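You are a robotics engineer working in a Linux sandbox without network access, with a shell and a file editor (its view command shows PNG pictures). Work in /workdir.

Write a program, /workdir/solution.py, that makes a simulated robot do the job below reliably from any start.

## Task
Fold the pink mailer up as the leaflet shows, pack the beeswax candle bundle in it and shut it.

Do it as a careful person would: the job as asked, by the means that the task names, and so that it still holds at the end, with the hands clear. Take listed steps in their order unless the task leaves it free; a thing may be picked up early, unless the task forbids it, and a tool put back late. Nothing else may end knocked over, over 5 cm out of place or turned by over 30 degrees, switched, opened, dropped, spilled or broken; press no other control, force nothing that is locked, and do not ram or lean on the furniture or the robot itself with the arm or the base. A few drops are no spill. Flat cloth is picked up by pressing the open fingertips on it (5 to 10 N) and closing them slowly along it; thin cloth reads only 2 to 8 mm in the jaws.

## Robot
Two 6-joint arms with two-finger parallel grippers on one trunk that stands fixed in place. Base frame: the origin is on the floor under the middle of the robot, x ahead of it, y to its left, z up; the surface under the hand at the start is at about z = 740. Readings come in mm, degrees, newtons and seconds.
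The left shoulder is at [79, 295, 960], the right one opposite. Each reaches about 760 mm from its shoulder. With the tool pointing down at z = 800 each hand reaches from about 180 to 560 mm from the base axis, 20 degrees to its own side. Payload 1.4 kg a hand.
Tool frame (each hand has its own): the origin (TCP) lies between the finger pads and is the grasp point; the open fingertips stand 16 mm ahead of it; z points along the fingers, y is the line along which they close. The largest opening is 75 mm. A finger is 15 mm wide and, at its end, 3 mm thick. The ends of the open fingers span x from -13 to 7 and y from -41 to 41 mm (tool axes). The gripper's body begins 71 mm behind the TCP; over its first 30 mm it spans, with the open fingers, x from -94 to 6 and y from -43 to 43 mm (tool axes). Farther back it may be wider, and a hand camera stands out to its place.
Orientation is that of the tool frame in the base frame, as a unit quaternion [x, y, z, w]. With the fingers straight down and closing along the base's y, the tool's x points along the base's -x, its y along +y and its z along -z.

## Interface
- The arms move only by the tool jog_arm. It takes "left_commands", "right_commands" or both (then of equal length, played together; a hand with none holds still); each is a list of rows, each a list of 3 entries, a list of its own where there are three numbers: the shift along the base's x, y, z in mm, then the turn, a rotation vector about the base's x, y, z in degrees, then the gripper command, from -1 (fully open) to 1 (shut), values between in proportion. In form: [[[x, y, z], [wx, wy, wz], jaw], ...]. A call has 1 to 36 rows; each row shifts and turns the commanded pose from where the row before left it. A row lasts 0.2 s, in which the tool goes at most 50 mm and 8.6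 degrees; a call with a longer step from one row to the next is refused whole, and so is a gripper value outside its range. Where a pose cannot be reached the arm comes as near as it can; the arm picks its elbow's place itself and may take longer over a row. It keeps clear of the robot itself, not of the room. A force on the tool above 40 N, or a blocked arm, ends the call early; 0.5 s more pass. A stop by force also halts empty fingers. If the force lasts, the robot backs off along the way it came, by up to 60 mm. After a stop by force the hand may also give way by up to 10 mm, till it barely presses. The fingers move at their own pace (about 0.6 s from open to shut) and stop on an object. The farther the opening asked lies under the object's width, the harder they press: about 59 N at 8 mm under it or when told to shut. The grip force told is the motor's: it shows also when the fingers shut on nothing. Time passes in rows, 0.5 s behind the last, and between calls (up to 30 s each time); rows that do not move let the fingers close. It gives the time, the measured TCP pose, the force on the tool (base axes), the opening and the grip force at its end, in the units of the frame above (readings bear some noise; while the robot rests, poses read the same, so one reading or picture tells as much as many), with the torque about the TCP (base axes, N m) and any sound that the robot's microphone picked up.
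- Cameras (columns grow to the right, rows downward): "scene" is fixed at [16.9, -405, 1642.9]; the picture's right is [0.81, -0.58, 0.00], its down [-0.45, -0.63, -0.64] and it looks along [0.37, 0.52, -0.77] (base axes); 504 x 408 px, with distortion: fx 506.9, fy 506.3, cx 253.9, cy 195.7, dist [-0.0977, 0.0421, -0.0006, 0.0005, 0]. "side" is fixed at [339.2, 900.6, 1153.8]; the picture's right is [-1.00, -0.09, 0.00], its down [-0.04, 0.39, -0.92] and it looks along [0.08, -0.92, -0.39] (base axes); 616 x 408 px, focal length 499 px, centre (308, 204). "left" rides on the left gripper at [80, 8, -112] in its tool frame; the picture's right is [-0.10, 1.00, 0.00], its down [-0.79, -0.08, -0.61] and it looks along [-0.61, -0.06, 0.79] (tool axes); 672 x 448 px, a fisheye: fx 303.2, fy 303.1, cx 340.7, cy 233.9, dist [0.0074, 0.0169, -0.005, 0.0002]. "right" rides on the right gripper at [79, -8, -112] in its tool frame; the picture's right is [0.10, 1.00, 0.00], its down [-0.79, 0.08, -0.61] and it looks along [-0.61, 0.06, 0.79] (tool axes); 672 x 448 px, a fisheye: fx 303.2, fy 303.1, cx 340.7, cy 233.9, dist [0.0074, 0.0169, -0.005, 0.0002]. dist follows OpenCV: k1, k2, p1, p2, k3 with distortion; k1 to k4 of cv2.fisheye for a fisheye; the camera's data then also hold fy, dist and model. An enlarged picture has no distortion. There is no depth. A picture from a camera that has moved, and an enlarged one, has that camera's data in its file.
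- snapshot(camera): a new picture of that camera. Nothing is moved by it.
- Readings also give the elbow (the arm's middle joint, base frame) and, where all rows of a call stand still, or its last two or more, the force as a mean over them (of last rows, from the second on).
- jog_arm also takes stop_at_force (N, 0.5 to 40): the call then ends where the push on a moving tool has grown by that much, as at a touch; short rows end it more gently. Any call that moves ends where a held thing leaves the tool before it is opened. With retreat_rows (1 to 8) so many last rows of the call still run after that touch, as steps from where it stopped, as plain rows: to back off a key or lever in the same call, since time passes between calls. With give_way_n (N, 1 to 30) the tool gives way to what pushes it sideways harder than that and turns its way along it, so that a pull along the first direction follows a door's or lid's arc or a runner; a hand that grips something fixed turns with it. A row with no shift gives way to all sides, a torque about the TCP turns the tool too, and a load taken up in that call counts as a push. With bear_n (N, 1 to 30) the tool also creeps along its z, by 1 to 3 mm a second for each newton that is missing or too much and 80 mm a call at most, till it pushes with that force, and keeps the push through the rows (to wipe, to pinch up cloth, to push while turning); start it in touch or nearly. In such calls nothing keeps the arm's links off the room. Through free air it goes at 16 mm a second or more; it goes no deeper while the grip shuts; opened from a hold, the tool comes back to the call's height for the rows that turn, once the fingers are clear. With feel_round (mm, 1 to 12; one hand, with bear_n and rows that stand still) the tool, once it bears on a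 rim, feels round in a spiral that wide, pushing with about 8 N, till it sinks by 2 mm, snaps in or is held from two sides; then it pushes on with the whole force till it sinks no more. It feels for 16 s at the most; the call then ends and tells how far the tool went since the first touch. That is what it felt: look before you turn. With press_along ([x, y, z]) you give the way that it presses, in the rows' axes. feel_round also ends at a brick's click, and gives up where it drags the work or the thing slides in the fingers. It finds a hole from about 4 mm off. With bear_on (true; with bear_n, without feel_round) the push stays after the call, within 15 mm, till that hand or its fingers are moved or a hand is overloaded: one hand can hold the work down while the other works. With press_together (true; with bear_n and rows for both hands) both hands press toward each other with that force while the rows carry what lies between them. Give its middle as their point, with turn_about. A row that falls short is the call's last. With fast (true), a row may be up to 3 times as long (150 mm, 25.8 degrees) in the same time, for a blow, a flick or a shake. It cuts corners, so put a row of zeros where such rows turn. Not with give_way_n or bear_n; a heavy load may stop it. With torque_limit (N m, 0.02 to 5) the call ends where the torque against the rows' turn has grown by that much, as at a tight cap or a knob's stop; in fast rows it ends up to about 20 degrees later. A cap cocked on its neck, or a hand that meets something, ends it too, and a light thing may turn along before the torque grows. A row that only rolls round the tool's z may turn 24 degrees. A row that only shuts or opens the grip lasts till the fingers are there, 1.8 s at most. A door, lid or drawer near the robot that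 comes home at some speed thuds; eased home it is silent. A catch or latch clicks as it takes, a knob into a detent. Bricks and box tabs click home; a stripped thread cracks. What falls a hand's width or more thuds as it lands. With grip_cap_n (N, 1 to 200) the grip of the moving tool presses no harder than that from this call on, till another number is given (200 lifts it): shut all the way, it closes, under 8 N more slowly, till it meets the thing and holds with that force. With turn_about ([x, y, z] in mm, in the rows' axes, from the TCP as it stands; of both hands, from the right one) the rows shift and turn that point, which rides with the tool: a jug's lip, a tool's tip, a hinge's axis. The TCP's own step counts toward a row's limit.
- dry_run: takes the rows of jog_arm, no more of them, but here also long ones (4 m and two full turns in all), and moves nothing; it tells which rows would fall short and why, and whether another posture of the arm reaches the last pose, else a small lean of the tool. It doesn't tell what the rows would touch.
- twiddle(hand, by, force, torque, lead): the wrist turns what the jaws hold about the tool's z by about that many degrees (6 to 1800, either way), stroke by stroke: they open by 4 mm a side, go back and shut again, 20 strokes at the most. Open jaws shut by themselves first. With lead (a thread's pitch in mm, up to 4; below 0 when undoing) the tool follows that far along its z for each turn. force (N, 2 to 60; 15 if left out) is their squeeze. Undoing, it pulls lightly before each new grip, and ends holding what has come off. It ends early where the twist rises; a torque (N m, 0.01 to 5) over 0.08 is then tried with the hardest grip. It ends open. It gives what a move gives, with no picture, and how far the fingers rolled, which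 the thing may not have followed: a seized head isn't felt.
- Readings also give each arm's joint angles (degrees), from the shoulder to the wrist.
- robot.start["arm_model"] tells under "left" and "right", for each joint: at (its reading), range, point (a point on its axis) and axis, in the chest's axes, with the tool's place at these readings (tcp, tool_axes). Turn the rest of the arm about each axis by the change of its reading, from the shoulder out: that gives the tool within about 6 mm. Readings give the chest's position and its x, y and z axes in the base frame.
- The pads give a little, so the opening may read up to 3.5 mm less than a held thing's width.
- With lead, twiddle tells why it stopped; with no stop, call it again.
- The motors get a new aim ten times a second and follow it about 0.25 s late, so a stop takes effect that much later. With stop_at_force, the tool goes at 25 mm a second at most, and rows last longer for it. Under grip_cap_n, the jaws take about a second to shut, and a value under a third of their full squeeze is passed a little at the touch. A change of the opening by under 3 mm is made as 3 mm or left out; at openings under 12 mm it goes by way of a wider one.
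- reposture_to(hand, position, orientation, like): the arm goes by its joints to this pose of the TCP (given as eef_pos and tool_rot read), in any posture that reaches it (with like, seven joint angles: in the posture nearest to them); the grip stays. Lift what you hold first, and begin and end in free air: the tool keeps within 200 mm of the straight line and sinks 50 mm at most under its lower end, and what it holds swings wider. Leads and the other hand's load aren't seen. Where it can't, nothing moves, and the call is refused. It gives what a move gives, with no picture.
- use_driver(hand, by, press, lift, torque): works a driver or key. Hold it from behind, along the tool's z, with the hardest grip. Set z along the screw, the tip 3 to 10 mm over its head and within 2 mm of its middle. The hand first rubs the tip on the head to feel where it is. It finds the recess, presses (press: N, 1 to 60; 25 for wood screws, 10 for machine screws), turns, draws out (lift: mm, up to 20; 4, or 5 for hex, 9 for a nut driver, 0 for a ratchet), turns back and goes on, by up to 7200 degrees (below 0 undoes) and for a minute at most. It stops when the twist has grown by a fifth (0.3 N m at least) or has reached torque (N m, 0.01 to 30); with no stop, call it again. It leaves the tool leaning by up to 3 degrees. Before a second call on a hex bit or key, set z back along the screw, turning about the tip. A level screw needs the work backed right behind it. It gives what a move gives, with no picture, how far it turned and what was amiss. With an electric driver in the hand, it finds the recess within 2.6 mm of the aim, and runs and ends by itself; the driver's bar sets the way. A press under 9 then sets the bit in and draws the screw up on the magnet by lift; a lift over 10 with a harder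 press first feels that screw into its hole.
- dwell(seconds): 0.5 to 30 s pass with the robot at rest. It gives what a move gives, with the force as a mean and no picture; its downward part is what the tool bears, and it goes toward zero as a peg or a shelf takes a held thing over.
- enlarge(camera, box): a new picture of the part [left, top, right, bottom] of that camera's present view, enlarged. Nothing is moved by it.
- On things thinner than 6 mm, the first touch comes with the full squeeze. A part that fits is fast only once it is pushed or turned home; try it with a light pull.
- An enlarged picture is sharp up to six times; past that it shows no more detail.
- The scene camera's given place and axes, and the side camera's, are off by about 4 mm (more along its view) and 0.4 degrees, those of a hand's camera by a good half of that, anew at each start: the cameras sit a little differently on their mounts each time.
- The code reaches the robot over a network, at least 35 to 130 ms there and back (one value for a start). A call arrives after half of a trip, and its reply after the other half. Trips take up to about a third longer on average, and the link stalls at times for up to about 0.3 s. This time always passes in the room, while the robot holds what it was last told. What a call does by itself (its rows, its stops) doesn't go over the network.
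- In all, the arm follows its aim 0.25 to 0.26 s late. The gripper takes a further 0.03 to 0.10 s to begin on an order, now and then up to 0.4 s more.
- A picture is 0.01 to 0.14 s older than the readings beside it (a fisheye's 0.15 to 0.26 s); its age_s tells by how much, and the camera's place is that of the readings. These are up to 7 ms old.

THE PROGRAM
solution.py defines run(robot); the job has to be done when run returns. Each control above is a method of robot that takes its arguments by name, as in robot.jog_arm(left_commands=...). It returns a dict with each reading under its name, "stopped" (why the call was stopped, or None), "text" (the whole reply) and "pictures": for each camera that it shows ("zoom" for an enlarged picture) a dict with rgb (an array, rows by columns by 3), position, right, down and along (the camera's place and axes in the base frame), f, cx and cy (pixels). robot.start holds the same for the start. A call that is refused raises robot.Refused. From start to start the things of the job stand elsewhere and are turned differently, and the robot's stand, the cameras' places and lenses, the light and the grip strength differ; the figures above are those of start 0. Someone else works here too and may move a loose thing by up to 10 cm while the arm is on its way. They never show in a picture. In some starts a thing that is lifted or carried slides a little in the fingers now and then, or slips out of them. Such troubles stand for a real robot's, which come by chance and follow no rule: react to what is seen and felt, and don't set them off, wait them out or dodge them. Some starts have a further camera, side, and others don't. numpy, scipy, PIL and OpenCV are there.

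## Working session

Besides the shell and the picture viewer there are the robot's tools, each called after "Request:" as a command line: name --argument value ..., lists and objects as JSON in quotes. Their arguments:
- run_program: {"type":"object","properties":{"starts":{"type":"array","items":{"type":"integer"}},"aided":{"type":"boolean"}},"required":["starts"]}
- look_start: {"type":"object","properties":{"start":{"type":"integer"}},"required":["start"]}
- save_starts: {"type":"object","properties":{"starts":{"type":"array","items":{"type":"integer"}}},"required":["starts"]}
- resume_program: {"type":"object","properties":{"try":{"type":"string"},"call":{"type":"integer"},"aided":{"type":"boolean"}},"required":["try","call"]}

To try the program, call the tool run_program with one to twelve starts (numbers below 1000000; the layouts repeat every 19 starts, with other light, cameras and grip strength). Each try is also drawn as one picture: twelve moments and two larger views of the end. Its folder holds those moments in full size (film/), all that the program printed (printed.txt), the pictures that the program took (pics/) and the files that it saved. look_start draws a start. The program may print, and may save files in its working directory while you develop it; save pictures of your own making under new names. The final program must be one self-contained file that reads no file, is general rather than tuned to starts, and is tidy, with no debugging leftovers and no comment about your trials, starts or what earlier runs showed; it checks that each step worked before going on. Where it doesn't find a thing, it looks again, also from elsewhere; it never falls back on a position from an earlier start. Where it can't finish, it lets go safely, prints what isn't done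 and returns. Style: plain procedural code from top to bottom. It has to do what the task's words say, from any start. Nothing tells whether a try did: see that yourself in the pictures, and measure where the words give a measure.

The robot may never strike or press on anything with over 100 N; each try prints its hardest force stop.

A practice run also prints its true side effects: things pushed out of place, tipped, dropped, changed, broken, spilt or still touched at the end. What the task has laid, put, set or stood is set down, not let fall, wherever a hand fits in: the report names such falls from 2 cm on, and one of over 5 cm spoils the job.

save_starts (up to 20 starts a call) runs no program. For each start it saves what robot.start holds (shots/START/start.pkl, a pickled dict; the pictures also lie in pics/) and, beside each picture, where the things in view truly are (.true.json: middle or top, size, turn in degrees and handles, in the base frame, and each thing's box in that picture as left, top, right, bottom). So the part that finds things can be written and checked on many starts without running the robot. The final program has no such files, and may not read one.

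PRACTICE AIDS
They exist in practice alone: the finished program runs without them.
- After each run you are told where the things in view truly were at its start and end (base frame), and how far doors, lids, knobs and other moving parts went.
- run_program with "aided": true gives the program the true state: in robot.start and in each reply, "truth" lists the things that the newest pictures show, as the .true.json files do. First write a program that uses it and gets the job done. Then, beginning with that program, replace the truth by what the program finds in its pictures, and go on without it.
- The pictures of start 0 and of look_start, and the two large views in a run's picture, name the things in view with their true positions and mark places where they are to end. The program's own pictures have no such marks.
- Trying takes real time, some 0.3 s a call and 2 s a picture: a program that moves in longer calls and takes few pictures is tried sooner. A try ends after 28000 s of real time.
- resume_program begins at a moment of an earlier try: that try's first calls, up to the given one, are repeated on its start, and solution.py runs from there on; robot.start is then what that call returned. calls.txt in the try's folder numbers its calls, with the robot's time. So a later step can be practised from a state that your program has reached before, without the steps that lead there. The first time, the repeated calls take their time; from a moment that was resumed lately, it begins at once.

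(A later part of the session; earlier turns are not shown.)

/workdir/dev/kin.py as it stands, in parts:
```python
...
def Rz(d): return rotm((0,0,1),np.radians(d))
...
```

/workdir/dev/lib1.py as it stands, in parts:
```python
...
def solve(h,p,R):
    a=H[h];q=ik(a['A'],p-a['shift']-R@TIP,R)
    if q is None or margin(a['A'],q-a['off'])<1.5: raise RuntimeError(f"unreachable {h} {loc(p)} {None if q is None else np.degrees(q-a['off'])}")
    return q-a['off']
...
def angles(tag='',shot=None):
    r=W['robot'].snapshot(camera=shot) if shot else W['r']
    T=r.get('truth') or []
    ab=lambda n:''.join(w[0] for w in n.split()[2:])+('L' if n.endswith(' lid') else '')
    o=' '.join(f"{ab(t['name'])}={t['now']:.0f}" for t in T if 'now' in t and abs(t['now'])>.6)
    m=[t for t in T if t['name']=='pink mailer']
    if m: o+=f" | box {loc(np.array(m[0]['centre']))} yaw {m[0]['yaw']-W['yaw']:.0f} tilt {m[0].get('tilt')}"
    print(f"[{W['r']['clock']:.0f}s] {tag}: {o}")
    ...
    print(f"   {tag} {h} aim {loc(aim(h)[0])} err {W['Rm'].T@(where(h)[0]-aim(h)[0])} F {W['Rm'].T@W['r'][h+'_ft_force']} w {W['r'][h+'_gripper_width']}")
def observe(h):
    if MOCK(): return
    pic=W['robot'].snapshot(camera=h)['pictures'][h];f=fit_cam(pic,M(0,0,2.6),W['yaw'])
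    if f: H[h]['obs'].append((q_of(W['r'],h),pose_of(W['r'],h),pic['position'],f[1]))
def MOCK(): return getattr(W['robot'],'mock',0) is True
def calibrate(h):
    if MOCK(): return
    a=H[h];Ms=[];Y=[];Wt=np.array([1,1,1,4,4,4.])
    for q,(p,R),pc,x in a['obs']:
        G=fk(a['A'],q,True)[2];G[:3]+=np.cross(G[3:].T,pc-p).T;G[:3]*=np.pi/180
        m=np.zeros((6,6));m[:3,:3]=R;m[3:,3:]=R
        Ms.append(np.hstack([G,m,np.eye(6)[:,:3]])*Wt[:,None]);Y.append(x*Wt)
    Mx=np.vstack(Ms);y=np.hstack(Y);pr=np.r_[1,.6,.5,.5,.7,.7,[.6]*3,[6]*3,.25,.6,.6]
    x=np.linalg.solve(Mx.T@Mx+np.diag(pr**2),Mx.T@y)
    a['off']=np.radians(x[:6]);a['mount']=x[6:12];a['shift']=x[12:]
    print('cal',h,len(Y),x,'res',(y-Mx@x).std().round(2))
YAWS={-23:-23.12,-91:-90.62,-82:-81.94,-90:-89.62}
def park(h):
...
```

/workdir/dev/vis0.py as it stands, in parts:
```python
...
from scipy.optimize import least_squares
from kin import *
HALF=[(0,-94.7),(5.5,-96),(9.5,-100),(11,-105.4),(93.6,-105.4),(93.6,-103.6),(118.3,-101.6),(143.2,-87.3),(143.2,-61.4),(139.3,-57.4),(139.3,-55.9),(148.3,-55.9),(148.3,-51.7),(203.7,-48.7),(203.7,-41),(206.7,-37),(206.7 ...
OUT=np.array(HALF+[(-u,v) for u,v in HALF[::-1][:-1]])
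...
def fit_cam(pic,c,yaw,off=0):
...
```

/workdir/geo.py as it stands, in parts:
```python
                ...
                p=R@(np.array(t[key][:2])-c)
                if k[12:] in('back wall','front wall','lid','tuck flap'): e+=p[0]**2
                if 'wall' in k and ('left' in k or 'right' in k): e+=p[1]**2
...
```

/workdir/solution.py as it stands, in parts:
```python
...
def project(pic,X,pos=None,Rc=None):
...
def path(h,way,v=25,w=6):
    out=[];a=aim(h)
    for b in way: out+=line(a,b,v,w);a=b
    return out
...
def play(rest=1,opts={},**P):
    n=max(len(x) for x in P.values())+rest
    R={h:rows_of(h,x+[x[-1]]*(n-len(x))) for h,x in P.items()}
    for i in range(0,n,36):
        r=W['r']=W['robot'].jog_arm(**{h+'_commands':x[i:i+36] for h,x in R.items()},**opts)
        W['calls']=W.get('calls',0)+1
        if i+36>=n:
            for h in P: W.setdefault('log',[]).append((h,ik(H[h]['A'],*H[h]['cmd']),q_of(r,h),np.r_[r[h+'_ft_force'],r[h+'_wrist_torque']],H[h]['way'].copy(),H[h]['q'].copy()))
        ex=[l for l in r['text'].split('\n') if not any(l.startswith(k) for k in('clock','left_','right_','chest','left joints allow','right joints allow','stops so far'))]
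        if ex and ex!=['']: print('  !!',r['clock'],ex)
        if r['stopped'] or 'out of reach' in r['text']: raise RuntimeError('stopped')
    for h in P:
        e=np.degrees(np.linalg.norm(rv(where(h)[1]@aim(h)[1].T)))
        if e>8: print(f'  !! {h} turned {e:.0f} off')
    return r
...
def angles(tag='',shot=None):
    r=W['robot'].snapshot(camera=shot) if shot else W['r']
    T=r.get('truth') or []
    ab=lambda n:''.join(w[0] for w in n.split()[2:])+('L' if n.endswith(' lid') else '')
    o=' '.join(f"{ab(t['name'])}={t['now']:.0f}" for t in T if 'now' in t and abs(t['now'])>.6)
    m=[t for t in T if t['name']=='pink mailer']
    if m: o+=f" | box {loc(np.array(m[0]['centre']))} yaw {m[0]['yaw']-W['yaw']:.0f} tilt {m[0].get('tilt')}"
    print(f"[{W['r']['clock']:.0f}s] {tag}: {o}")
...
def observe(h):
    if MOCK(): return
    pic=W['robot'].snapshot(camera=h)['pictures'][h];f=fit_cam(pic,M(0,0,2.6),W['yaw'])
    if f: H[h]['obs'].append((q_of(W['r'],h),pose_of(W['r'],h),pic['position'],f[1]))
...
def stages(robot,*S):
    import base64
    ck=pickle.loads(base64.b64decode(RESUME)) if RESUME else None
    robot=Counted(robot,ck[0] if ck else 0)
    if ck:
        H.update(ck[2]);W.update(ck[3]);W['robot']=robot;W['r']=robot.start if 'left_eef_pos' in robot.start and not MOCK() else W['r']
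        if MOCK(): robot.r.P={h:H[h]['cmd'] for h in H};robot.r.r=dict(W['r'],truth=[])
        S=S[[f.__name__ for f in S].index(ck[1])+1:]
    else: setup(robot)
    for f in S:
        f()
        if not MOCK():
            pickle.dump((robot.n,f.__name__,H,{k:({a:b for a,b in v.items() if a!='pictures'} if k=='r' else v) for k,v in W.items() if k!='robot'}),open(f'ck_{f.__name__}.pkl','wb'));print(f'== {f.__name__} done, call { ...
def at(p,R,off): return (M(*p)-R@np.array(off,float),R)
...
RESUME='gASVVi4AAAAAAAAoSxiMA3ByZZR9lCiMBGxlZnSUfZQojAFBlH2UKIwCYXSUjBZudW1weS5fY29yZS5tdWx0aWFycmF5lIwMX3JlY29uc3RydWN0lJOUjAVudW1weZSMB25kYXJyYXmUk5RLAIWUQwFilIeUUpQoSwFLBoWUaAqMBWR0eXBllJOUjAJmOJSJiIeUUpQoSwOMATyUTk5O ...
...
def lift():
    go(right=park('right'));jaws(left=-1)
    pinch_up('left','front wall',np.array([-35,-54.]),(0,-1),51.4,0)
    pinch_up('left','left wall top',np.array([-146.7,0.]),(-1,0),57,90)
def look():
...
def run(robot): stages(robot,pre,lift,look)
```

View /workdir/m.png

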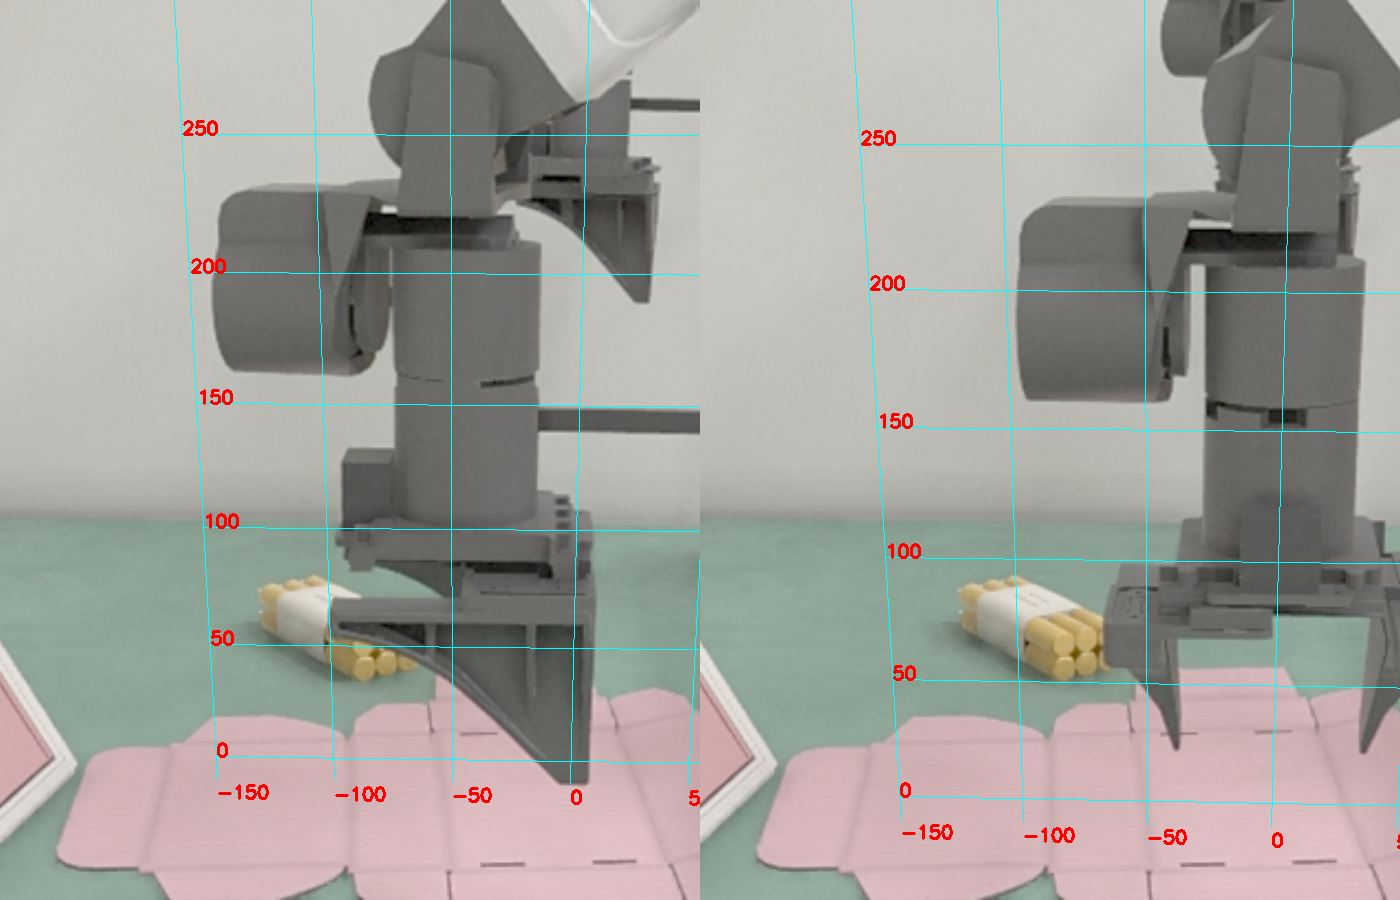

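```bash
cd /workdir
mkdir -p src; cat > src/a_model.py <<'E'
import cv2
import numpy as np
from scipy.optimize import least_squares
from scipy.spatial.transform import Rotation

TABLE = 740.0
CARD = 2.6
JOINTS = [0, 1, 3, 4, 5, 6]
STIFFNESS = np.array([80, 80, 80, 11.5, 10, 10])
TIP = np.array([0, 0, 16.0])
UP = np.array([0, 0, 1.0])
DOWN = np.diag([-1.0, 1, -1])

S = {}
ARM = {}
BOX = {}


class Trouble(Exception):
    """A step that could not be done."""


# ---------------------------------------------------------------- rotations

def cross(a, b):
    return np.array([a[1] * b[2] - a[2] * b[1], a[2] * b[0] - a[0] * b[2], a[0] * b[1] - a[1] * b[0]])


def about(axis, radians):
    x, y, z = axis
    k = np.array([[0, -z, y], [z, 0, -x], [-y, x, 0]])
    return np.eye(3) + np.sin(radians) * k + (1 - np.cos(radians)) * k @ k


def yawed(degrees):
    return about(UP, np.radians(degrees))


def turned(vector):
    return Rotation.from_rotvec(np.radians(vector)).as_matrix()


def turn_of(matrix):
    return np.degrees(Rotation.from_matrix(matrix).as_rotvec())


def angle_about(axis, a, b):
    return np.arctan2(axis @ cross(a, b), a @ b - (a @ axis) * (b @ axis))


def wrap(degrees):
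    return (degrees + 180) % 360 - 180


def cos(degrees):
    return np.cos(np.radians(degrees))


def sin(degrees):
    return np.sin(np.radians(degrees))


# ---------------------------------------------------------------- the mailer

def both_halves(half):
    return half + [(-u, v) for u, v in half[::-1]]


def build_panels():
    """Each panel's parent, crease (a point and the way out from it) and outline in the flat blank."""
    ear = [(92.4, 57.4), (139.3, 57.4), (143.2, 61.4), (143.2, 87.3), (118.3, 101.6), (92.4, 103.6)]
    inner = [(153.7, 51.7), (203.7, 48.7), (203.7, 41), (206.7, 37), (206.7, 20), (203.7, 17)]
    wing = [(84.6, 108.7), (91.5, 109.7), (97.5, 113), (105.5, 119.5), (113.5, 129.6), (120.5, 141),
            (127.2, 153), (127.2, 189.7), (84.6, 204.3)]
    table = {
        "base": (None, (0, 0), (0, 1), both_halves([(95.7, -54), (95.7, 54)])),
        "front": ("base", (0, -54), (0, -1),
                  both_halves([(4, -95.2), (9.5, -100), (11, -105.4), (93.6, -105.4), (93.6, -54)])),
        "back": ("base", (0, 54), (0, 1), both_halves([(93.6, 54), (93.6, 104.9)])),
        "lid": ("back", (0, 104.9), (0, 1), both_halves([(85.7, 104.9), (85.7, 209.7)])),
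        "tuck": ("lid", (0, 209.7), (0, 1),
                 both_halves([(80.4, 209.7), (80.4, 234), (78.6, 242.5), (74, 249.7), (66.8, 254.3), (58.4, 256)]))}
    for side, k in (("left", -1), ("right", 1)):
        for name, parent, crease, outline in (
                ("front ear", "front", 92.4, [(u, -v) for u, v in ear]),
                ("back ear", "back", 92.4, ear),
                ("wing", "lid", 84.6, wing),
                ("outer", "base", 95.7, [(95.7, -55.9), (146.7, -55.9), (146.7, 55.9), (95.7, 55.9)]),
                ("top", side + " outer", 146.7, [(146.7, -51.7), (153.7, -51.7), (153.7, 51.7), (146.7, 51.7)]),
                ("inner", side + " top", 153.7, inner + [(u, -v) for u, v in inner[::-1]])):
            table[side + " " + name] = (parent, (k * crease, 0), (k, 0), [(k * u, v) for u, v in outline])
    panels = {}
    for name, (parent, crease, out, outline) in table.items():
        outline = np.array(outline, float)
        if cv2.contourArea(outline.astype("f4"), oriented=True) < 0:
            outline = outline[::-1]
        panels[name] = dict(parent=parent, crease=np.array([*crease, CARD / 2]),
                            axis=cross((*out, 0), UP), outline=outline)
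    return panels


PANELS = build_panels()


def panel_places(folds):
    """For each panel the turn and shift that carry it from the flat blank to its folded place."""
    places = {"base": (np.eye(3), np.zeros(3))}
    for name, panel in PANELS.items():
        if panel["parent"]:
            turn, shift = places[panel["parent"]]
            fold = about(panel["axis"], np.radians(folds[name]))
            places[name] = (turn @ fold, shift + turn @ (panel["crease"] - fold @ panel["crease"]))
    return places


def set_box(x, y, yaw):
    BOX.update(centre=np.array([x, y, TABLE]), yaw=wrap(yaw), axes=yawed(yaw))


def from_box(point):
    return BOX["centre"] + np.asarray(point, float) @ BOX["axes"].T


def to_box(point):
    return (point - BOX["centre"]) @ BOX["axes"]


E
cat > src/b_arm.py <<'E'
# ---------------------------------------------------------------- the arms

def read_pose(reading, hand):
    return np.array(reading[hand + "_eef_pos"]), Rotation.from_quat(reading[hand + "_tool_rot"]).as_matrix()


def read_joints(reading, hand):
    return np.radians(reading[hand + "_joint angles"])[JOINTS]


def read_chain(start, hand):
    model = start["arm_model"][hand]
    chest, origin = np.array(start["chest axes"]).T, np.array(start["chest position"])
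    axes = np.array(model["axis"])[JOINTS] @ chest.T
    axes /= np.linalg.norm(axes, axis=1)[:, None]
    points = np.array(model["point"])[JOINTS] @ chest.T + origin
    return dict(at=np.radians(model["at"])[JOINTS], range=np.radians(model["range"])[JOINTS], points=points,
                axes=axes, wrist=points[5] + axes[5] * ((points[4] - points[5]) @ axes[5]),
                tcp=chest @ np.array(model["tcp"]) + origin,
                tool=Rotation.from_matrix(chest @ np.array(model["tool_axes"]).T).as_matrix())


def forward(chain, q):
    """The TCP, the tool's axes, the Jacobian and a point on each joint's axis."""
    turn, shift, points, axes = np.eye(3), np.zeros(3), [], []
    for point, axis, angle in zip(chain["points"], chain["axes"], q - chain["at"]):
        points.append(turn @ point + shift)
        axes.append(turn @ axis)
        step = about(axis, angle)
        turn, shift = turn @ step, shift + turn @ (point - step @ point)
    tcp, points, axes = turn @ chain["tcp"] + shift, np.array(points), np.array(axes)
    return tcp, turn @ chain["tool"], np.vstack([np.cross(axes, tcp - points).T, axes.T]), points


def inverse(chain, tcp, tool):
    """The joint angles for a pose, elbow up, or None beyond the arm's length."""
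    axes, points = chain["axes"], chain["points"]
    turn = tool @ chain["tool"].T
    wrist = tcp + turn @ (chain["wrist"] - chain["tcp"])
    swing = angle_about(axes[0], chain["wrist"] - points[0], wrist - points[0])
    undo = about(axes[0], -swing)
    turn, wrist = undo @ turn, undo @ (wrist - points[0]) + points[0]
    along = turn @ axes[5]
    sway = np.sign(axes[1] @ cross(axes[4], axes[5])) * (
        np.arcsin(np.clip(axes[1] @ along, -1, 1)) - np.arcsin(axes[1] @ axes[5]))
    swayed = about(axes[4], sway)
    pitch = angle_about(axes[1], swayed @ axes[5], along)
    pitched = about(axes[1], pitch)
    roll = angle_about(axes[5], axes[4], (pitched @ swayed).T @ turn @ axes[4])
    span = wrist - pitched @ (chain["wrist"] - points[3]) - points[1]
    upper, lower = points[2] - points[1], points[3] - points[2]
    bend = (span @ span - upper @ upper - lower @ lower) / (2 * np.linalg.norm(upper) * np.linalg.norm(lower))
    if abs(bend) > 1:
        return None
    elbow = np.arccos(bend) - angle_about(axes[1], upper, lower)
    shoulder = angle_about(axes[1], upper + about(axes[1], elbow) @ lower, span)
    q = chain["at"] + [swing, shoulder, elbow, pitch - shoulder - elbow, sway, roll]
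    middle = chain["range"].mean(1)
    return (q - middle + np.pi) % (2 * np.pi) - np.pi + middle


def start_arms():
    for hand in ("left", "right"):
        reading = S["reading"]
        ARM[hand] = dict(chain=read_chain(reading, hand), command=read_pose(reading, hand),
                         q=read_joints(reading, hand), gap=75.0, push=np.zeros(6), heading=np.zeros(6),
                         drag=np.zeros(6), sag=np.zeros(6), offset=np.zeros(6), shift=np.zeros(3),
                         mount=np.zeros(6), sightings=[])


def fingertips(hand, q):
    arm = ARM[hand]
    tcp, tool = forward(arm["chain"], q + arm["offset"])[:2]
    return tcp + arm["shift"] + tool @ TIP, tool


def measured(hand):
    return fingertips(hand, read_joints(S["reading"], hand))


def pose(tip, tool, gap=None, push=None):
    """A pose of the point between the fingertips, with the opening and the force and torque to exert there."""
    return dict(tip=np.array(tip, float), tool=tool, gap=gap, push=np.zeros(6) if push is None else push)


def aimed(hand):
    arm = ARM[hand]
    return pose(*fingertips(hand, arm["q"]), arm["gap"], arm["push"])


def joints_for(hand, goal, spare=1.5):
    arm = ARM[hand]
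    q = inverse(arm["chain"], goal["tip"] - arm["shift"] - goal["tool"] @ TIP, goal["tool"])
    if q is None:
        return None
    q = q - arm["offset"]
    low, high = arm["chain"]["range"].T
    return q if np.degrees(np.minimum(q - low, high - q).min()) > spare else None


def lead_of(arm):
    """How far the joints' command has to lead to make up for friction, sag and the wanted push."""
    tcp, tool, jacobian, points = forward(arm["chain"], arm["q"])
    weight = np.zeros(6)
    for joint, place, mass in ((1, points[1:3].mean(0), 1.5), (2, points[2:4].mean(0), 1.0), (3, points[4], 0.45),
                               (4, points[5], 0.4), (5, tcp + tool @ [-44, 0, -110], 0.7)):
        weight[:joint + 1] += (jacobian[3:].T * np.cross(place - points, -0.00981 * mass * UP)).sum(1)[:joint + 1]
    friction = np.array([0.33, 0.55, 0.1, 1, 1, 0.9]) + np.array([0, 0.11, 0.175, 0.05, 0, 0]) * abs(weight)
    sag = arm["sag"] - np.array([0, 0.03, 0.04, 0.15, 0.25, 0]) * weight
    force, torque = arm["push"][:3], arm["push"][3:] + cross(tool @ TIP, arm["push"][:3])
    return (np.radians((friction + arm["drag"]) * arm["heading"] + sag)
            + jacobian.T @ np.r_[force, torque] / 1000 / STIFFNESS)


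def row_to(hand, goal):
    arm = ARM[hand]
    q = joints_for(hand, goal)
    if q is None:
        raise Trouble(f"the {hand} hand cannot reach {goal['tip'].round()}")
    arm["heading"] = np.clip(arm["heading"] + np.degrees(q - arm["q"]) * [12, 4, 5, 5, 5, 5], -1, 1)
    arm.update(q=q, push=goal["push"], gap=goal["gap"])
    tcp, tool = forward(arm["chain"], q + lead_of(arm))[:2]
    last_tcp, last_tool = arm["command"]
    shift, turn = tcp - last_tcp, turn_of(tool @ last_tool.T)
    excess = max(1, np.linalg.norm(shift) / 49, np.linalg.norm(turn) / 8.5)
    shift, turn = shift / excess, turn / excess
    arm["command"] = (last_tcp + shift, turned(turn) @ last_tool)
    return [shift.tolist(), turn.tolist(), float(np.clip(1 - goal["gap"] / 37.5, -1, 1))]


def in_steps(hand, goals, step, swivel):
    """The poses, one a row, on straight lines through the goals."""
    last, steps = aimed(hand), []
    for goal in goals:
        turn = turn_of(goal["tool"] @ last["tool"].T)
        gap = last["gap"] if goal["gap"] is None else goal["gap"]
        count = 1 + int(max(np.linalg.norm(goal["tip"] - last["tip"]) / step, np.linalg.norm(turn) / swivel,
                            np.linalg.norm((goal["push"] - last["push"])[:3]) / 5))
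        for part in np.arange(1, count + 1) / count:
            steps.append(pose(last["tip"] + part * (goal["tip"] - last["tip"]), turned(part * turn) @ last["tool"],
                              gap, last["push"] + part * (goal["push"] - last["push"])))
        last = steps[-1]
    return steps


def move(ways, step=30, swivel=7, rest=1, free=False):
    """Takes the hands through their lists of poses together; in free air it learns the joints' lag."""
    steps = {hand: in_steps(hand, goals, step, swivel) for hand, goals in ways.items()}
    count = max(map(len, steps.values())) + rest
    for hand, goals in steps.items():
        for goal in goals:
            if joints_for(hand, goal) is None:
                raise Trouble(f"the {hand} hand cannot reach {goal['tip'].round()}")
    for first in range(0, count, 36):
        rows = {hand + "_commands": [row_to(hand, goals[min(k, len(goals) - 1)])
                                     for k in range(first, min(first + 36, count))]
                for hand, goals in steps.items()}
        reading = S["reading"] = S["robot"].jog_arm(**rows)
        if reading["stopped"] or "out of reach" in reading["text"]:
            for hand in ways:
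                ARM[hand].update(command=read_pose(reading, hand), q=read_joints(reading, hand), push=np.zeros(6))
            raise Trouble(f"a move was stopped: {reading['stopped'] or 'out of reach'}")
    if free:
        for hand in ways:
            arm = ARM[hand]
            lag = np.clip(np.degrees(arm["q"] - read_joints(reading, hand)), -0.8, 0.8) * (abs(arm["heading"]) > 0.99)
            arm["drag"] += 0.25 * lag * arm["heading"]
            arm["sag"] += 0.15 * lag


def opening(hand):
    return S["reading"][hand + "_gripper_width"]


def raised(hand, height, gap=None):
    """The hand's pose without its push and higher by so much."""
    now = aimed(hand)
    return pose(now["tip"] + height * UP, now["tool"], gap)


def other(hand):
    return "right" if hand == "left" else "left"


def sign(hand):
    return 1 if hand == "left" else -1


def at(hand, point, roll, lean=(0, 0), gap=0.0, finger=None, push=(0, 0, 0), share=1.0):
    """A pose in the mailer's axes, written for the left hand and mirrored in u for the right one.

    roll is the way that the fingers' slanted edges face, lean the way that the wrist leans in degrees.
    With finger, a direction, the point and share of the push are those of the fingertip on that side.
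    """
    flip = np.array([sign(hand), 1, 1])
    tilt = turned(cross(UP, np.array([*lean, 0]) * flip))
    tool = BOX["axes"] @ tilt @ yawed(90 + sign(hand) * (roll - 90)) @ DOWN
    reach = np.zeros(3)
    if finger is not None:
        reach = tool[:, 1] * gap / 2 * np.sign(tool[:, 1] @ BOX["axes"] @ (np.array([*finger, 0]) * flip))
    force = BOX["axes"] @ (np.array(push) * flip)
    return pose(from_box(np.array(point) * flip) - reach, tool, gap, np.r_[force, cross(reach * share, force)])


def parked(hand):
    return pose((270, sign(hand) * 400, 950), yawed(sign(hand) * 10) @ DOWN)


E
cat > dev/harness.py <<'E'
# ======== dev harness
import pickle,base64
np.set_printoptions(precision=1,suppress=True,linewidth=200)
TRUE={'front wall':'front','back wall':'back','lid':'lid','tuck flap':'tuck'}
for _s in('left','right'):
    for _a,_b in(('front ear','front ear'),('back ear','back ear'),('lid wing','wing'),('outer wall','outer'),('wall top','top'),('inner wall','inner')): TRUE[_s+' '+_a]=_s+' '+_b
def MOCK(): return getattr(S['robot'],'mock',0) is True
def note_truth(r):
    T=S.setdefault('true',{})
    for t in r.get('truth') or []:
        n=t['name']
        if n=='pink mailer': T['box']=(*t['centre'],t['yaw'],t.get('tilt'))
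        elif n=='beeswax candle bundle': T['bundle']=(*t['centre'],t['yaw'])
        elif 'now' in t: T[TRUE[n[12:]]]=t['now'];S.setdefault('seen',{})[TRUE[n[12:]]]=r['clock']
class Counted:
    def __init__(s,r,n): s.r=r;s.n=n
    def __getattr__(s,k):
        f=getattr(s.r,k)
        if not callable(f) or k=='Refused': return f
        def g(**a):
            s.n+=1;r=f(**a);note_truth(r)
            if k=='jog_arm':
                ex=[l for l in r['text'].split('\n') if l and not any(l.startswith(k) for k in('clock','left_','right_','chest','left joints allow','right joints allow','stops so far'))]
                if ex: print('  !!',r['clock'],ex)
            return r
        return g
def show(tag='',shot=None,only=None):
    if MOCK(): return
    if shot: S['robot'].snapshot(camera=shot)
    T=S.get('true',{});now=max(S.get('seen',{0:0}).values())
    o=' '.join(f"{''.join(w[0] for w in k.split())+('' if ' ' in k else k[1])}={v:.0f}{'' if S['seen'][k]==now else '?'}" for k,v in T.items() if k in PANELS and abs(v)>1.5 and (not only or any(x in k for x in only)))
    if 'box' in T and 'axes' in BOX: o+=f" | box {to_box(np.array(T['box'][:3]))} {wrap(T['box'][3]-BOX['yaw']):.0f}"+(f" tilt {T['box'][4]}" if T['box'][4] else '')
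    print(f"[{S['reading']['clock']:.0f}] {tag}: {o}")
def err(h):
    if MOCK(): return ''
    m=measured(h);a=aimed(h)
    return f"e{(m[0]-a['tip'])@BOX['axes']} r{np.linalg.norm(turn_of(m[1]@a['tool'].T)):.0f} F{np.round(np.array(S['reading'][h+'_ft_force'])@BOX['axes'])} w{opening(h):.0f} g{S['reading'][h+'_finger_force']:.0f}"
def true_box(shot=None):
    if MOCK(): return
    if shot: S['robot'].snapshot(camera=shot)
    b=S['true']['box'];set_box(b[0],b[1],b[3]);print('box',b)
def expect(ignore=(),**k):
    S['ignore']=ignore
    for a,b in k.items(): BOX['folds'][a.replace('_',' ')]=b
def photo(name,point=None,size=70,cam='side'):
    if MOCK(): return
    c=S['robot'].start['pictures'].get(cam) if cam in S.get('cams',{}) and 0 else S['cams'][cam]
    x,y=project(c,from_box(point if point is not None else (0,0,60))[None])[0];Hh,Ww=c['shape']
    x=min(max(x,size),Ww-size);y=min(max(y,size),Hh-size)
    im=S['robot'].enlarge(camera=cam,box=[int(x-size),int(y-size),int(x+size),int(y+size)])['pictures']['zoom']['rgb']
    cv2.imwrite(f'ph_{name}.png',(255*(im[...,::-1]/255.)**.7).astype('u1'))
def stages(robot,*steps):
    ck=pickle.loads(base64.b64decode(RESUME)) if RESUME else None
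    robot=Counted(robot,ck[0] if ck else 0);names=[f.__name__ for f in steps]
    if ck:
        ARM.update(ck[2]);BOX.update(ck[3]);S.update(ck[4]);S['robot']=robot
        if MOCK(): robot.r.P={h:ARM[h]['command'] for h in ARM};robot.r.r=dict(S['reading'],truth=[])
        steps=steps[names.index(ck[1])+1:]
    else:
        S.update(robot=robot,reading=robot.start);note_truth(robot.start);start_arms();BOX['folds']={k:0. for k in PANELS}
        S['cams']={k:dict({a:b for a,b in v.items() if a!='rgb'},shape=v['rgb'].shape[:2]) for k,v in robot.start['pictures'].items()}
    for f in steps:
        S['stage']=f.__name__;f()
        if not MOCK():
            st={k:({a:b for a,b in v.items() if a!='pictures'} if k=='reading' else v) for k,v in S.items() if k!='robot'}
            pickle.dump((robot.n,f.__name__,ARM,BOX,st),open(f'ck_{f.__name__}.pkl','wb'));print(f'== {f.__name__} call {robot.n}')
E
cat > dev/mock.py <<'E'
import sys,pickle,json,io,contextlib,numpy as np,cv2
sys.path.insert(0,'/workdir')
from scipy.spatial.transform import Rotation as Rot
import solution as so
def grid(*ax): return np.array(np.meshgrid(*ax)).reshape(3,-1).T
def finger_pts():
    P=[]
    for h in list(np.arange(0,30,2.5))+list(np.arange(30,81,4.)):
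        x0=-np.interp(h,[0,36,50,58,63,80],[7,37,58,78,94,94]);t=np.interp(h,[0,60,62,80],[2.5,18,22,22])
        for x in np.linspace(x0,6,int((6-x0)/4)+2): P+= [(x,0,-h),(x,t,-h)]
    return np.array(P)
FP=finger_pts()
BODY=np.vstack([grid(np.linspace(-94,6,21),np.linspace(-43,43,18),[-82,-100]),
  np.array([(-44+29*np.cos(a),29*np.sin(a),-h) for a in np.linspace(0,6.28,24) for h in range(100,216,6)]),
  grid(np.arange(-15,80,4.),[-5,5],[-140,-150]),grid(np.linspace(70,104,8),np.linspace(-22,22,9),np.linspace(-118,-155,8))])
def ball(r,n=60):
    k=np.arange(n)+.5;z=1-2*k/n;a=k*2.39996;return r*np.c_[np.sqrt(1-z*z)*np.cos(a),np.sqrt(1-z*z)*np.sin(a),z]
def cloud(h,q,gap):
    a=so.ARM[h];tcp,R,Jm,P=so.forward(a['chain'],q+a['offset']);tip=tcp+a['shift']+R@so.TIP
    f=FP+[0,gap/2,0];F=np.vstack([f,f*[1,-1,1]])@R.T+tip
    w=tip+R@[-44,0,-187];d=P[4]-w;d/=np.linalg.norm(d)
    rest=[BODY@R.T+tip]+[w+d*k+ball(35,150) for k in(50,70)]+[P[3]+ball(38)]+[P[3]+(P[2]-P[3])*k+ball(40) for k in(.2,.4,.6,.8,1)]
    return F,np.vstack(rest)
from scipy.spatial import cKDTree
MASK={}
for n,p in so.PANELS.items():
    m=np.ones((700,700),'u1');cv2.fillPoly(m,[((p['outline']+350)*16).astype('i4')],0,shift=4);MASK[n]=cv2.distanceTransform(m,cv2.DIST_L2,5)
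def panel_dist(X,folds,ignore=()):
    L=so.to_box(X);out={}
    for n,(R,t) in so.panel_places(folds).items():
        if any(i==n or n.endswith(' '+i) for i in ignore): continue
        l=(L-t)@R;ij=np.clip(np.round(l[:,:2]+350).astype(int),0,699);d=np.hypot(MASK[n][ij[:,1],ij[:,0]],np.maximum(abs(l[:,2]-1.3)-1.3,0));k=d.argmin();out[n]=(d[k],L[k])
    return out
REC={}
def record():
    st=so.S.get('stage');r=REC.setdefault(st,{});C={h:cloud(h,so.ARM[h]['q'],so.ARM[h]['gap']) for h in so.ARM};A={h:np.vstack(C[h]) for h in C}
    def put(k,d,info=''):
        if d<r.get(k,(99,))[0]: r[k]=(d,info)
    put('hands',cKDTree(A['left'][::3]).query(A['right'][::3],distance_upper_bound=60)[0].min())
    for h in C:
        X=A[h];X=X[X[:,0]<230];X=X[abs(X[:,1])<460]
        tp=so.to_box(so.aimed(h)['tip']).round() if 'axes' in so.BOX else ''
        if len(X): put(h[0]+' beam',np.hypot(np.maximum(X[:,0]-150,0),np.maximum(abs(X[:,2]-875)-45,0)).min(),tp)
        put(h[0]+' table',np.vstack([C[h][1],C[h][0][np.tile(FP[:,2]<-25,2)]])[:,2].min()-740,tp)
        lo,hi=so.ARM[h]['chain']['range'].T;m=np.degrees(np.minimum(so.ARM[h]['q']-lo,hi-so.ARM[h]['q']));put(h[0]+' joint',m.min(),f'J{m.argmin()+1}{tp}')
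        if 'axes' in so.BOX:
            X=np.vstack([C[h][1],C[h][0][np.tile(FP[:,2]<-12,2)]])
            for n,(d,p) in panel_dist(X,so.BOX['folds'],so.S.get('ignore',())).items():
                if p[2]>14: put(h[0]+' '+n,d,f'tip{tp}@{p.round()}')
class Mock:
    mock=True
    class Refused(Exception): pass
    def __init__(s,st):
        s.start=pickle.load(open(f'/workdir/shots/{st%19}/start.pkl','rb'));s.start['truth']=json.load(open(f'/workdir/shots/{st%19}/pics/000_scene.true.json'))['things']
        s.P={h:so.read_pose(s.start,h) for h in('left','right')};s.r=dict(s.start,text='',truth=[],stopped=None)
    def jog_arm(s,**k):
        r=dict(s.r);n=0
        for h in s.P:
            n=max(n,len(k.get(h+'_commands',[])));a=so.ARM[h];r[h+'_gripper_width']=a['gap']
            if h+'_commands' in k and so.inverse(a['chain'],*a['command']) is None: print('command out of reach',file=sys.stderr)
            r[h+'_joint angles']=np.insert(np.degrees(a['q']),2,0);p,R=so.forward(a['chain'],a['q'])[:2];r[h+'_eef_pos']=p;r[h+'_tool_rot']=Rot.from_matrix(R).as_quat()
        r['clock']+=.6+.2*n;s.r=r;return r
    def snapshot(s,**k): return s.r
    def enlarge(s,**k): return s.r
    def dwell(s,**k): return s.r
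_move=so.move
def move(ways,step=30,swivel=7,rest=1,free=False,**k):
    steps={h:so.in_steps(h,g,min(step,20),min(swivel,6)) for h,g in ways.items()};keep={h:(so.ARM[h]['q'],so.ARM[h]['gap']) for h in ways}
    for i in range(max(map(len,steps.values()))):
        for h,g in steps.items():
            g=g[min(i,len(g)-1)];q=so.joints_for(h,g,-99)
            if q is None or so.joints_for(h,g) is None: print('UNREACH',so.S.get('stage'),h,so.to_box(g['tip']) if 'axes' in so.BOX else g['tip'],None if q is None else np.degrees(q).round(),file=sys.stderr);raise SystemExit
            so.ARM[h].update(q=q,gap=g['gap'])
        record()
    for h in ways: so.ARM[h].update(q=keep[h][0],gap=keep[h][1])
    _move(ways,step,swivel,rest,False,**k)
so.move=move
if __name__=='__main__':
    m=Mock(int(sys.argv[1]));b=io.StringIO()
    try:
        with contextlib.redirect_stdout(b): so.run(m)
        print('mock ok',round(m.r['clock']))
    except SystemExit: pass
    except Exception as e:
        import traceback;print(b.getvalue()[-300:]);print(''.join(traceback.format_tb(e.__traceback__)[-3:]),repr(e))
    lim=lambda k:25 if k=='hands' else 12 if 'beam' in k else 7
    for st,r in REC.items():
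        o='; '.join(f'{k} {d:.0f} {i}' for k,(d,i) in r.items() if d<lim(k))
        if o: print(st+':',o.replace('. ',' ').replace('  ',' ').replace('.]',']'))
E
cat > mk.sh <<'E'
#!/bin/bash
# mk.sh file [checkpoint.pkl] : builds dev solution.py from src/*.py + harness + dev/file
cd /workdir; (cat src/[a-y]_*.py dev/harness.py; echo "RESUME='$( [ -n "$2" ] && base64 -w0 $2)'"; cat dev/$1) > solution.py
[ -n "$2" ] && python3 -c "import pickle;print('resume at call',pickle.load(open('$2','rb'))[:2])"
[ -z "$NOMOCK" ] && python3 dev/mock.py ${ST:-6}
E
python3 -c "
import json;print(json.load(open('shots/6/pics/000_scene.true.json'))['things'][:4])"
```

```text
[{'name': 'pink mailer', 'centre': [323.0, 268.0, 741.0], 'size': [191.0, 108.0, 3.0], 'yaw': -90.0, 'tilt': 0, 'foot_top_z': [740.0, 743.0], 'box': [119, 184, 205, 254]}, {'name': 'beeswax candle bundle', 'centre': [485.0, -208.0, 757.0], 'size': [142.0, 51.0, 34.0], 'yaw': -54.0, 'tilt': 0, 'foot_top_z': [740.0, 774.0], 'box': [328, 238, 391, 266]}, {'name': 'pink mailer inside', 'top': [327.0, 268.0, 743.0], 'size': [147.0, 81.0], 'yaw': -90.0}, {'name': 'pink mailer front wall', 'centre': [244.0, 267.0, 741.0], 'moves': 'turns', 'axis': [-0.01, 1.0, 0.0], 'pivot': [269.0, 267.0, 741.0], 'now': 0.0, 'shut_open': [90.0, 0.0], 'box': [109, 218, 181, 271]}]
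```

```bash
cd /workdir; python3 - <<'E'
s=open('src/b_arm.py').read()
s=s.replace('''def at(hand, point, roll, lean=(0, 0), gap=0.0, finger=None, push=(0, 0, 0), share=1.0):
    """A pose in the mailer's axes, written for the left hand and mirrored in u for the right one.
''','''def at(side, point, roll, lean=(0, 0), gap=0.0, finger=None, push=(0, 0, 0), share=1.0):
    """A pose in the mailer's axes, mirrored in u where side is -1.
''').replace("flip = np.array([sign(hand), 1, 1])","flip = np.array([side, 1, 1])").replace("90 + sign(hand) * (roll - 90)","90 + side * (roll - 90)")
open('src/b_arm.py','w').write(s)
import re
v=open('dev/vis0.py').read().replace('from kin import *\n','').replace('Rz(','yawed(').replace('Rot.','Rotation.')
v+='''
def observe(h):
    if MOCK(): return
    pic=S['robot'].snapshot(camera=h)['pictures'][h];f=fit_cam(pic,from_box((0,0,2.6)),BOX['yaw'])
    if f: ARM[h]['sightings'].append((read_joints(S['reading'],h),read_pose(S['reading'],h),pic['position'],f[1]))
def calibrate(h):
    if MOCK(): return
    a=ARM[h];Ms=[];Y=[];Wt=np.array([1,1,1,4,4,4.])
    for q,(p,R),pc,x in a['sightings']:
        G=forward(a['chain'],q)[2];G[:3]+=np.cross(G[3:].T,pc-p).T;G[:3]*=np.pi/180
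        m=np.zeros((6,6));m[:3,:3]=R;m[3:,3:]=R
        Ms.append(np.hstack([G,m,np.eye(6)[:,:3]])*Wt[:,None]);Y.append(x*Wt)
    Mx=np.vstack(Ms);y=np.hstack(Y);pr=np.r_[1,.6,.5,.5,.7,.7,[.6]*3,[6]*3,.25,.6,.6]
    x=np.linalg.solve(Mx.T@Mx+np.diag(pr**2),Mx.T@y)
    a['offset']=np.radians(x[:6]);a['mount']=x[6:12];a['shift']=x[12:]
    print('cal',h,len(Y),x,'res',(y-Mx@x).std().round(2))
'''
open('src/c_vision.py','w').write(v)
E
cat > src/d_steps.py <<'E'
# ---------------------------------------------------------------- small deeds

def hold(hand, side, point, roll, lean, press=20):
    """Presses the shut fingers on the card, so that the other hand can work on it."""
    u, v = point
    back = np.array(lean) * 1.2
    move({hand: [at(side, (u + back[0], v + back[1], 110), roll, lean), at(side, (u, v, 25), roll, lean)]})
    move({hand: [at(side, (u, v, 7), roll, lean)]}, step=7, free=True)
    move({hand: [at(side, (u, v, 2), roll, lean, push=(0, 0, -press))]}, step=3)


def let_go(hand):
    """Takes the push off, draws the fingers back along their length and parks the hand."""
    now = aimed(hand)
    clear = pose(now["tip"] + 15 * UP, now["tool"])
    drawn = pose(clear["tip"] + 50 * UP - 60 * now["tool"][:, 2], now["tool"])
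    move({hand: [raised(hand, 1), clear, drawn, parked(hand)]})


def pinch_up(hand, side, crease, out, length, roll, rise):
    """Raises a flat flap: one finger stands on the card behind the crease, the other takes the edge up."""
    crease, out = np.array(crease, float), np.array(out, float)

    def grip(tilt, gap, inset, z, press, share=1.0):
        return at(side, (*(crease - inset * out), z), roll, -tilt * out, gap, -out, (0, 0, -press), share)

    inset = 70 - length
    move({hand: [grip(0, 75, inset, 90, 0), grip(-2, 75, inset, 25, 0)]})
    move({hand: [grip(-2, 75, inset, 7, 0)]}, step=7, free=True)
    move({hand: [grip(-2, 75, inset, 3, 0), grip(-2, 75, inset, 1, 25, 0.6)]}, step=3)
    gap, reached = 66.0, 0
    move({hand: [dict(grip(-2, 69, inset, 1, 25, 0.7), gap=gap)]}, rest=2)
    for tilt in np.arange(2, rise + 1, 6):
        width, squeeze = opening(hand), S["reading"][hand + "_finger_force"]
        print(f'   {tilt} w{width} g{squeeze}', end=';')
        if squeeze < 1.5 and tilt > 2 and not MOCK():
            break
        reached = max(tilt - 6, 0)
        inset = max(width * cos(reached) - np.sqrt(max(length ** 2 - (width * sin(reached)) ** 2, 0)), 0)
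        if squeeze < 9:
            gap -= 3.2
        move({hand: [dict(grip(tilt, width, inset, 1, 25), gap=gap)]}, swivel=3.1, rest=0)
    show('pinched')
    move({hand: [grip(reached, 75, inset, 1, 8)]}, rest=2)
    move({hand: [grip(reached, 75, inset, 4, 0), grip(reached * 0.7, 75, inset, 80, 0)]})
    return reached


def sweep(side, crease, out, radius, angles, roll, lean, force):
    """Poses of the shut fingertips on an arc round a crease that lies on the table."""
    crease, out = np.array([*crease, CARD / 2]), np.array([*out, 0.0])
    return [at(side, crease + radius * (cos(a) * out + sin(a) * UP), roll, lean,
               push=force * (cos(a) * UP - sin(a) * out)) for a in angles]


E
cat > dev/s1.py <<'E'
def views(h,side):
    ARM[h]['sightings']=[]
    for (u,v,z,roll,lu,lv) in[(-40,-20,110,90,0,-10),(-60,-40,90,20,-20,-20),(-30,10,100,130,0,-20),(-80,20,130,70,-25,0)]:
        move({h:[at(side,(u,v,z),roll,(lu,lv),75)]},rest=2,free=True);observe(h)
    calibrate(h)
def cal_left():
    set_box(323,268,-89.62);views('left',1)
def drag(h,point,roll,goal,press=14):
    a=np.array([*BOX['centre'][:2],BOX['yaw']]);b=np.array(goal,float)
    move({h:[at(1,(*point,60),roll,gap=75),at(1,(*point,20),roll,gap=75)]})
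    move({h:[at(1,(*point,7),roll,gap=75)]},step=7,free=True)
    way=[at(1,(*point,2),roll,gap=75,push=(0,0,-press))];move({h:way},step=3)
    for t in np.linspace(0,1,13)[1:]:
        set_box(*(a+t*(b-a)));g=at(1,(*point,2),roll,gap=75,push=(0,0,-press));d=g['tip']-way[-1]['tip'];g['push'][:3]+=.3*press*d/np.linalg.norm(d);way.append(g)
    move({h:way[1:]},step=10,swivel=4);print(err(h));show('dragged')
    move({h:[raised(h,1),raised(h,60)]});true_box(h)
def place():
    drag('left',(0,0),50,(300,60,0))
    if abs(BOX['yaw'])>8: drag('left',(106,157),90,(300,60,0))
    if abs(BOX['yaw'])>8: drag('left',(106,157),90,(300,60,0))
def cal_right():
    for h,vs in(('left',[(-30,120,110,0,0,0),(-20,60,90,-40,0,25),(0,180,100,20,-15,35),(0,40,120,0,-20,10)]),('right',[(-20,-60,110,20,0,-5),(-20,-90,90,40,0,-30),(0,-30,100,0,-15,-40),(-20,-20,120,70,-15,-15)])):
        ARM[h]['sightings']=[]
        for u,v,z,roll,lu,lv in vs: move({h:[at(1,(u,v,z),roll,(lu,lv),75)]},rest=2,free=True);observe(h)
        calibrate(h);move({h:[parked(h)]})
def pinches():
    expect(('front','tuck'))
    pinch_up('left',1,(25,-54),(0,-1),51.4,0,38);show('front','left')
    pinch_up('left',1,(0,209.7),(0,1),46.3,0,56);show('tuck','left');expect(front=15,tuck=40);true_box()
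def front():
    expect(('front',))
    hold('left',1,(0,18),0,(0,25));print(err('left'))
    lean=(0,-45)
    move({'right':[at(1,(25,-150,60),0,lean),at(1,(25,-125,10),0,lean)]})
    move({'right':[at(1,(25,-118,4),0,lean)]},step=5,free=True)
    move({'right':[at(1,(25,-96,4),0,lean)]},step=6);show('under');print(err('right'))
    for angles in(range(8,41,8),range(48,100,10),range(105,150,10),(152,157)):
        move({'right':sweep(1,(25,-54),(0,-1),41,angles,0,lean,3)});show(angles[-1]);print(err('right'))
    move({'right':sweep(1,(25,-54),(0,-1),41,(150,),0,lean,0)+sweep(1,(25,-54),(0,-1),60,(135,105,80),0,lean,0)});show('released')
    let_go('left');expect(front=90);show('front')
def lid():
    expect(('tuck','lid','wing'))
    hold('right',1,(0,15),0,(0,-33));print(err('right'))
    lean=(0,45)
    move({'left':[at(1,(0,290,60),0,lean),at(1,(0,265,10),0,lean)]})
    move({'left':[at(1,(0,255,4),0,lean)]},step=5,free=True)
    move({'left':[at(1,(0,222,4),0,lean)]},step=6);show('under');print(err('left'))
    for angles in(range(3,13,3),range(16,33,4),range(38,70,6),range(75,111,7)):
        move({'left':sweep(1,(0,54),(0,1),166,angles,0,lean,1.2)});show(angles[-1],'left');print(err('left'))
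    move({'left':sweep(1,(0,54),(0,1),166,range(100,40,-10),0,lean,0)+[at(1,(0,230,150),0,lean),parked('left')]});show('released','scene')
    let_go('right');expect(back=55)
def run(robot): stages(robot,cal_left,place,cal_right,pinches,front,lid)
E
./mk.sh s1.py
```

```text
mock ok 150
cal_left: l beam 0 [-52 -26 93]
pinches: l table -3 [ 0 224 20]
lid: r front 2 tip[ 0 15 2]@[ 14 -57 53]; r right front ear 3 tip[ 0 15 2]@[ 94 -57 53]
```

```bash
cd /workdir; python3 - <<'E'
s=open('src/d_steps.py').read()
s=s.replace("""    move({hand: [grip(reached, 75, inset, 1, 8)]}, rest=2)
    move({hand: [grip(reached, 75, inset, 4, 0), grip(reached * 0.7, 75, inset, 80, 0)]})
""","""    tilt = tilt if MOCK() or squeeze >= 1.5 else reached
    move({hand: [grip(tilt, gap + 8, inset, 1, 10), grip(tilt - 10, 75, inset, 1, 5)]}, rest=2)
    move({hand: [grip(tilt - 10, 75, inset, 4, 0), grip(tilt / 2, 75, inset, 80, 0)]})
""")
open('src/d_steps.py','w').write(s)
E
sed -i "s/(0,15),0,(0,-33)/(0,15),0,(0,-29)/" dev/s1.py; ./mk.sh s1.py
```

```text
mock ok 150
cal_left: l beam 0 [-52 -26 93]
pinches: l table 4 [ 0 229 23]
lid: r front 4 tip[ 0 15 2]@[ 14 -58 55]; r right front ear 5 tip[ 0 15 2]@[ 94 -58 55]
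```

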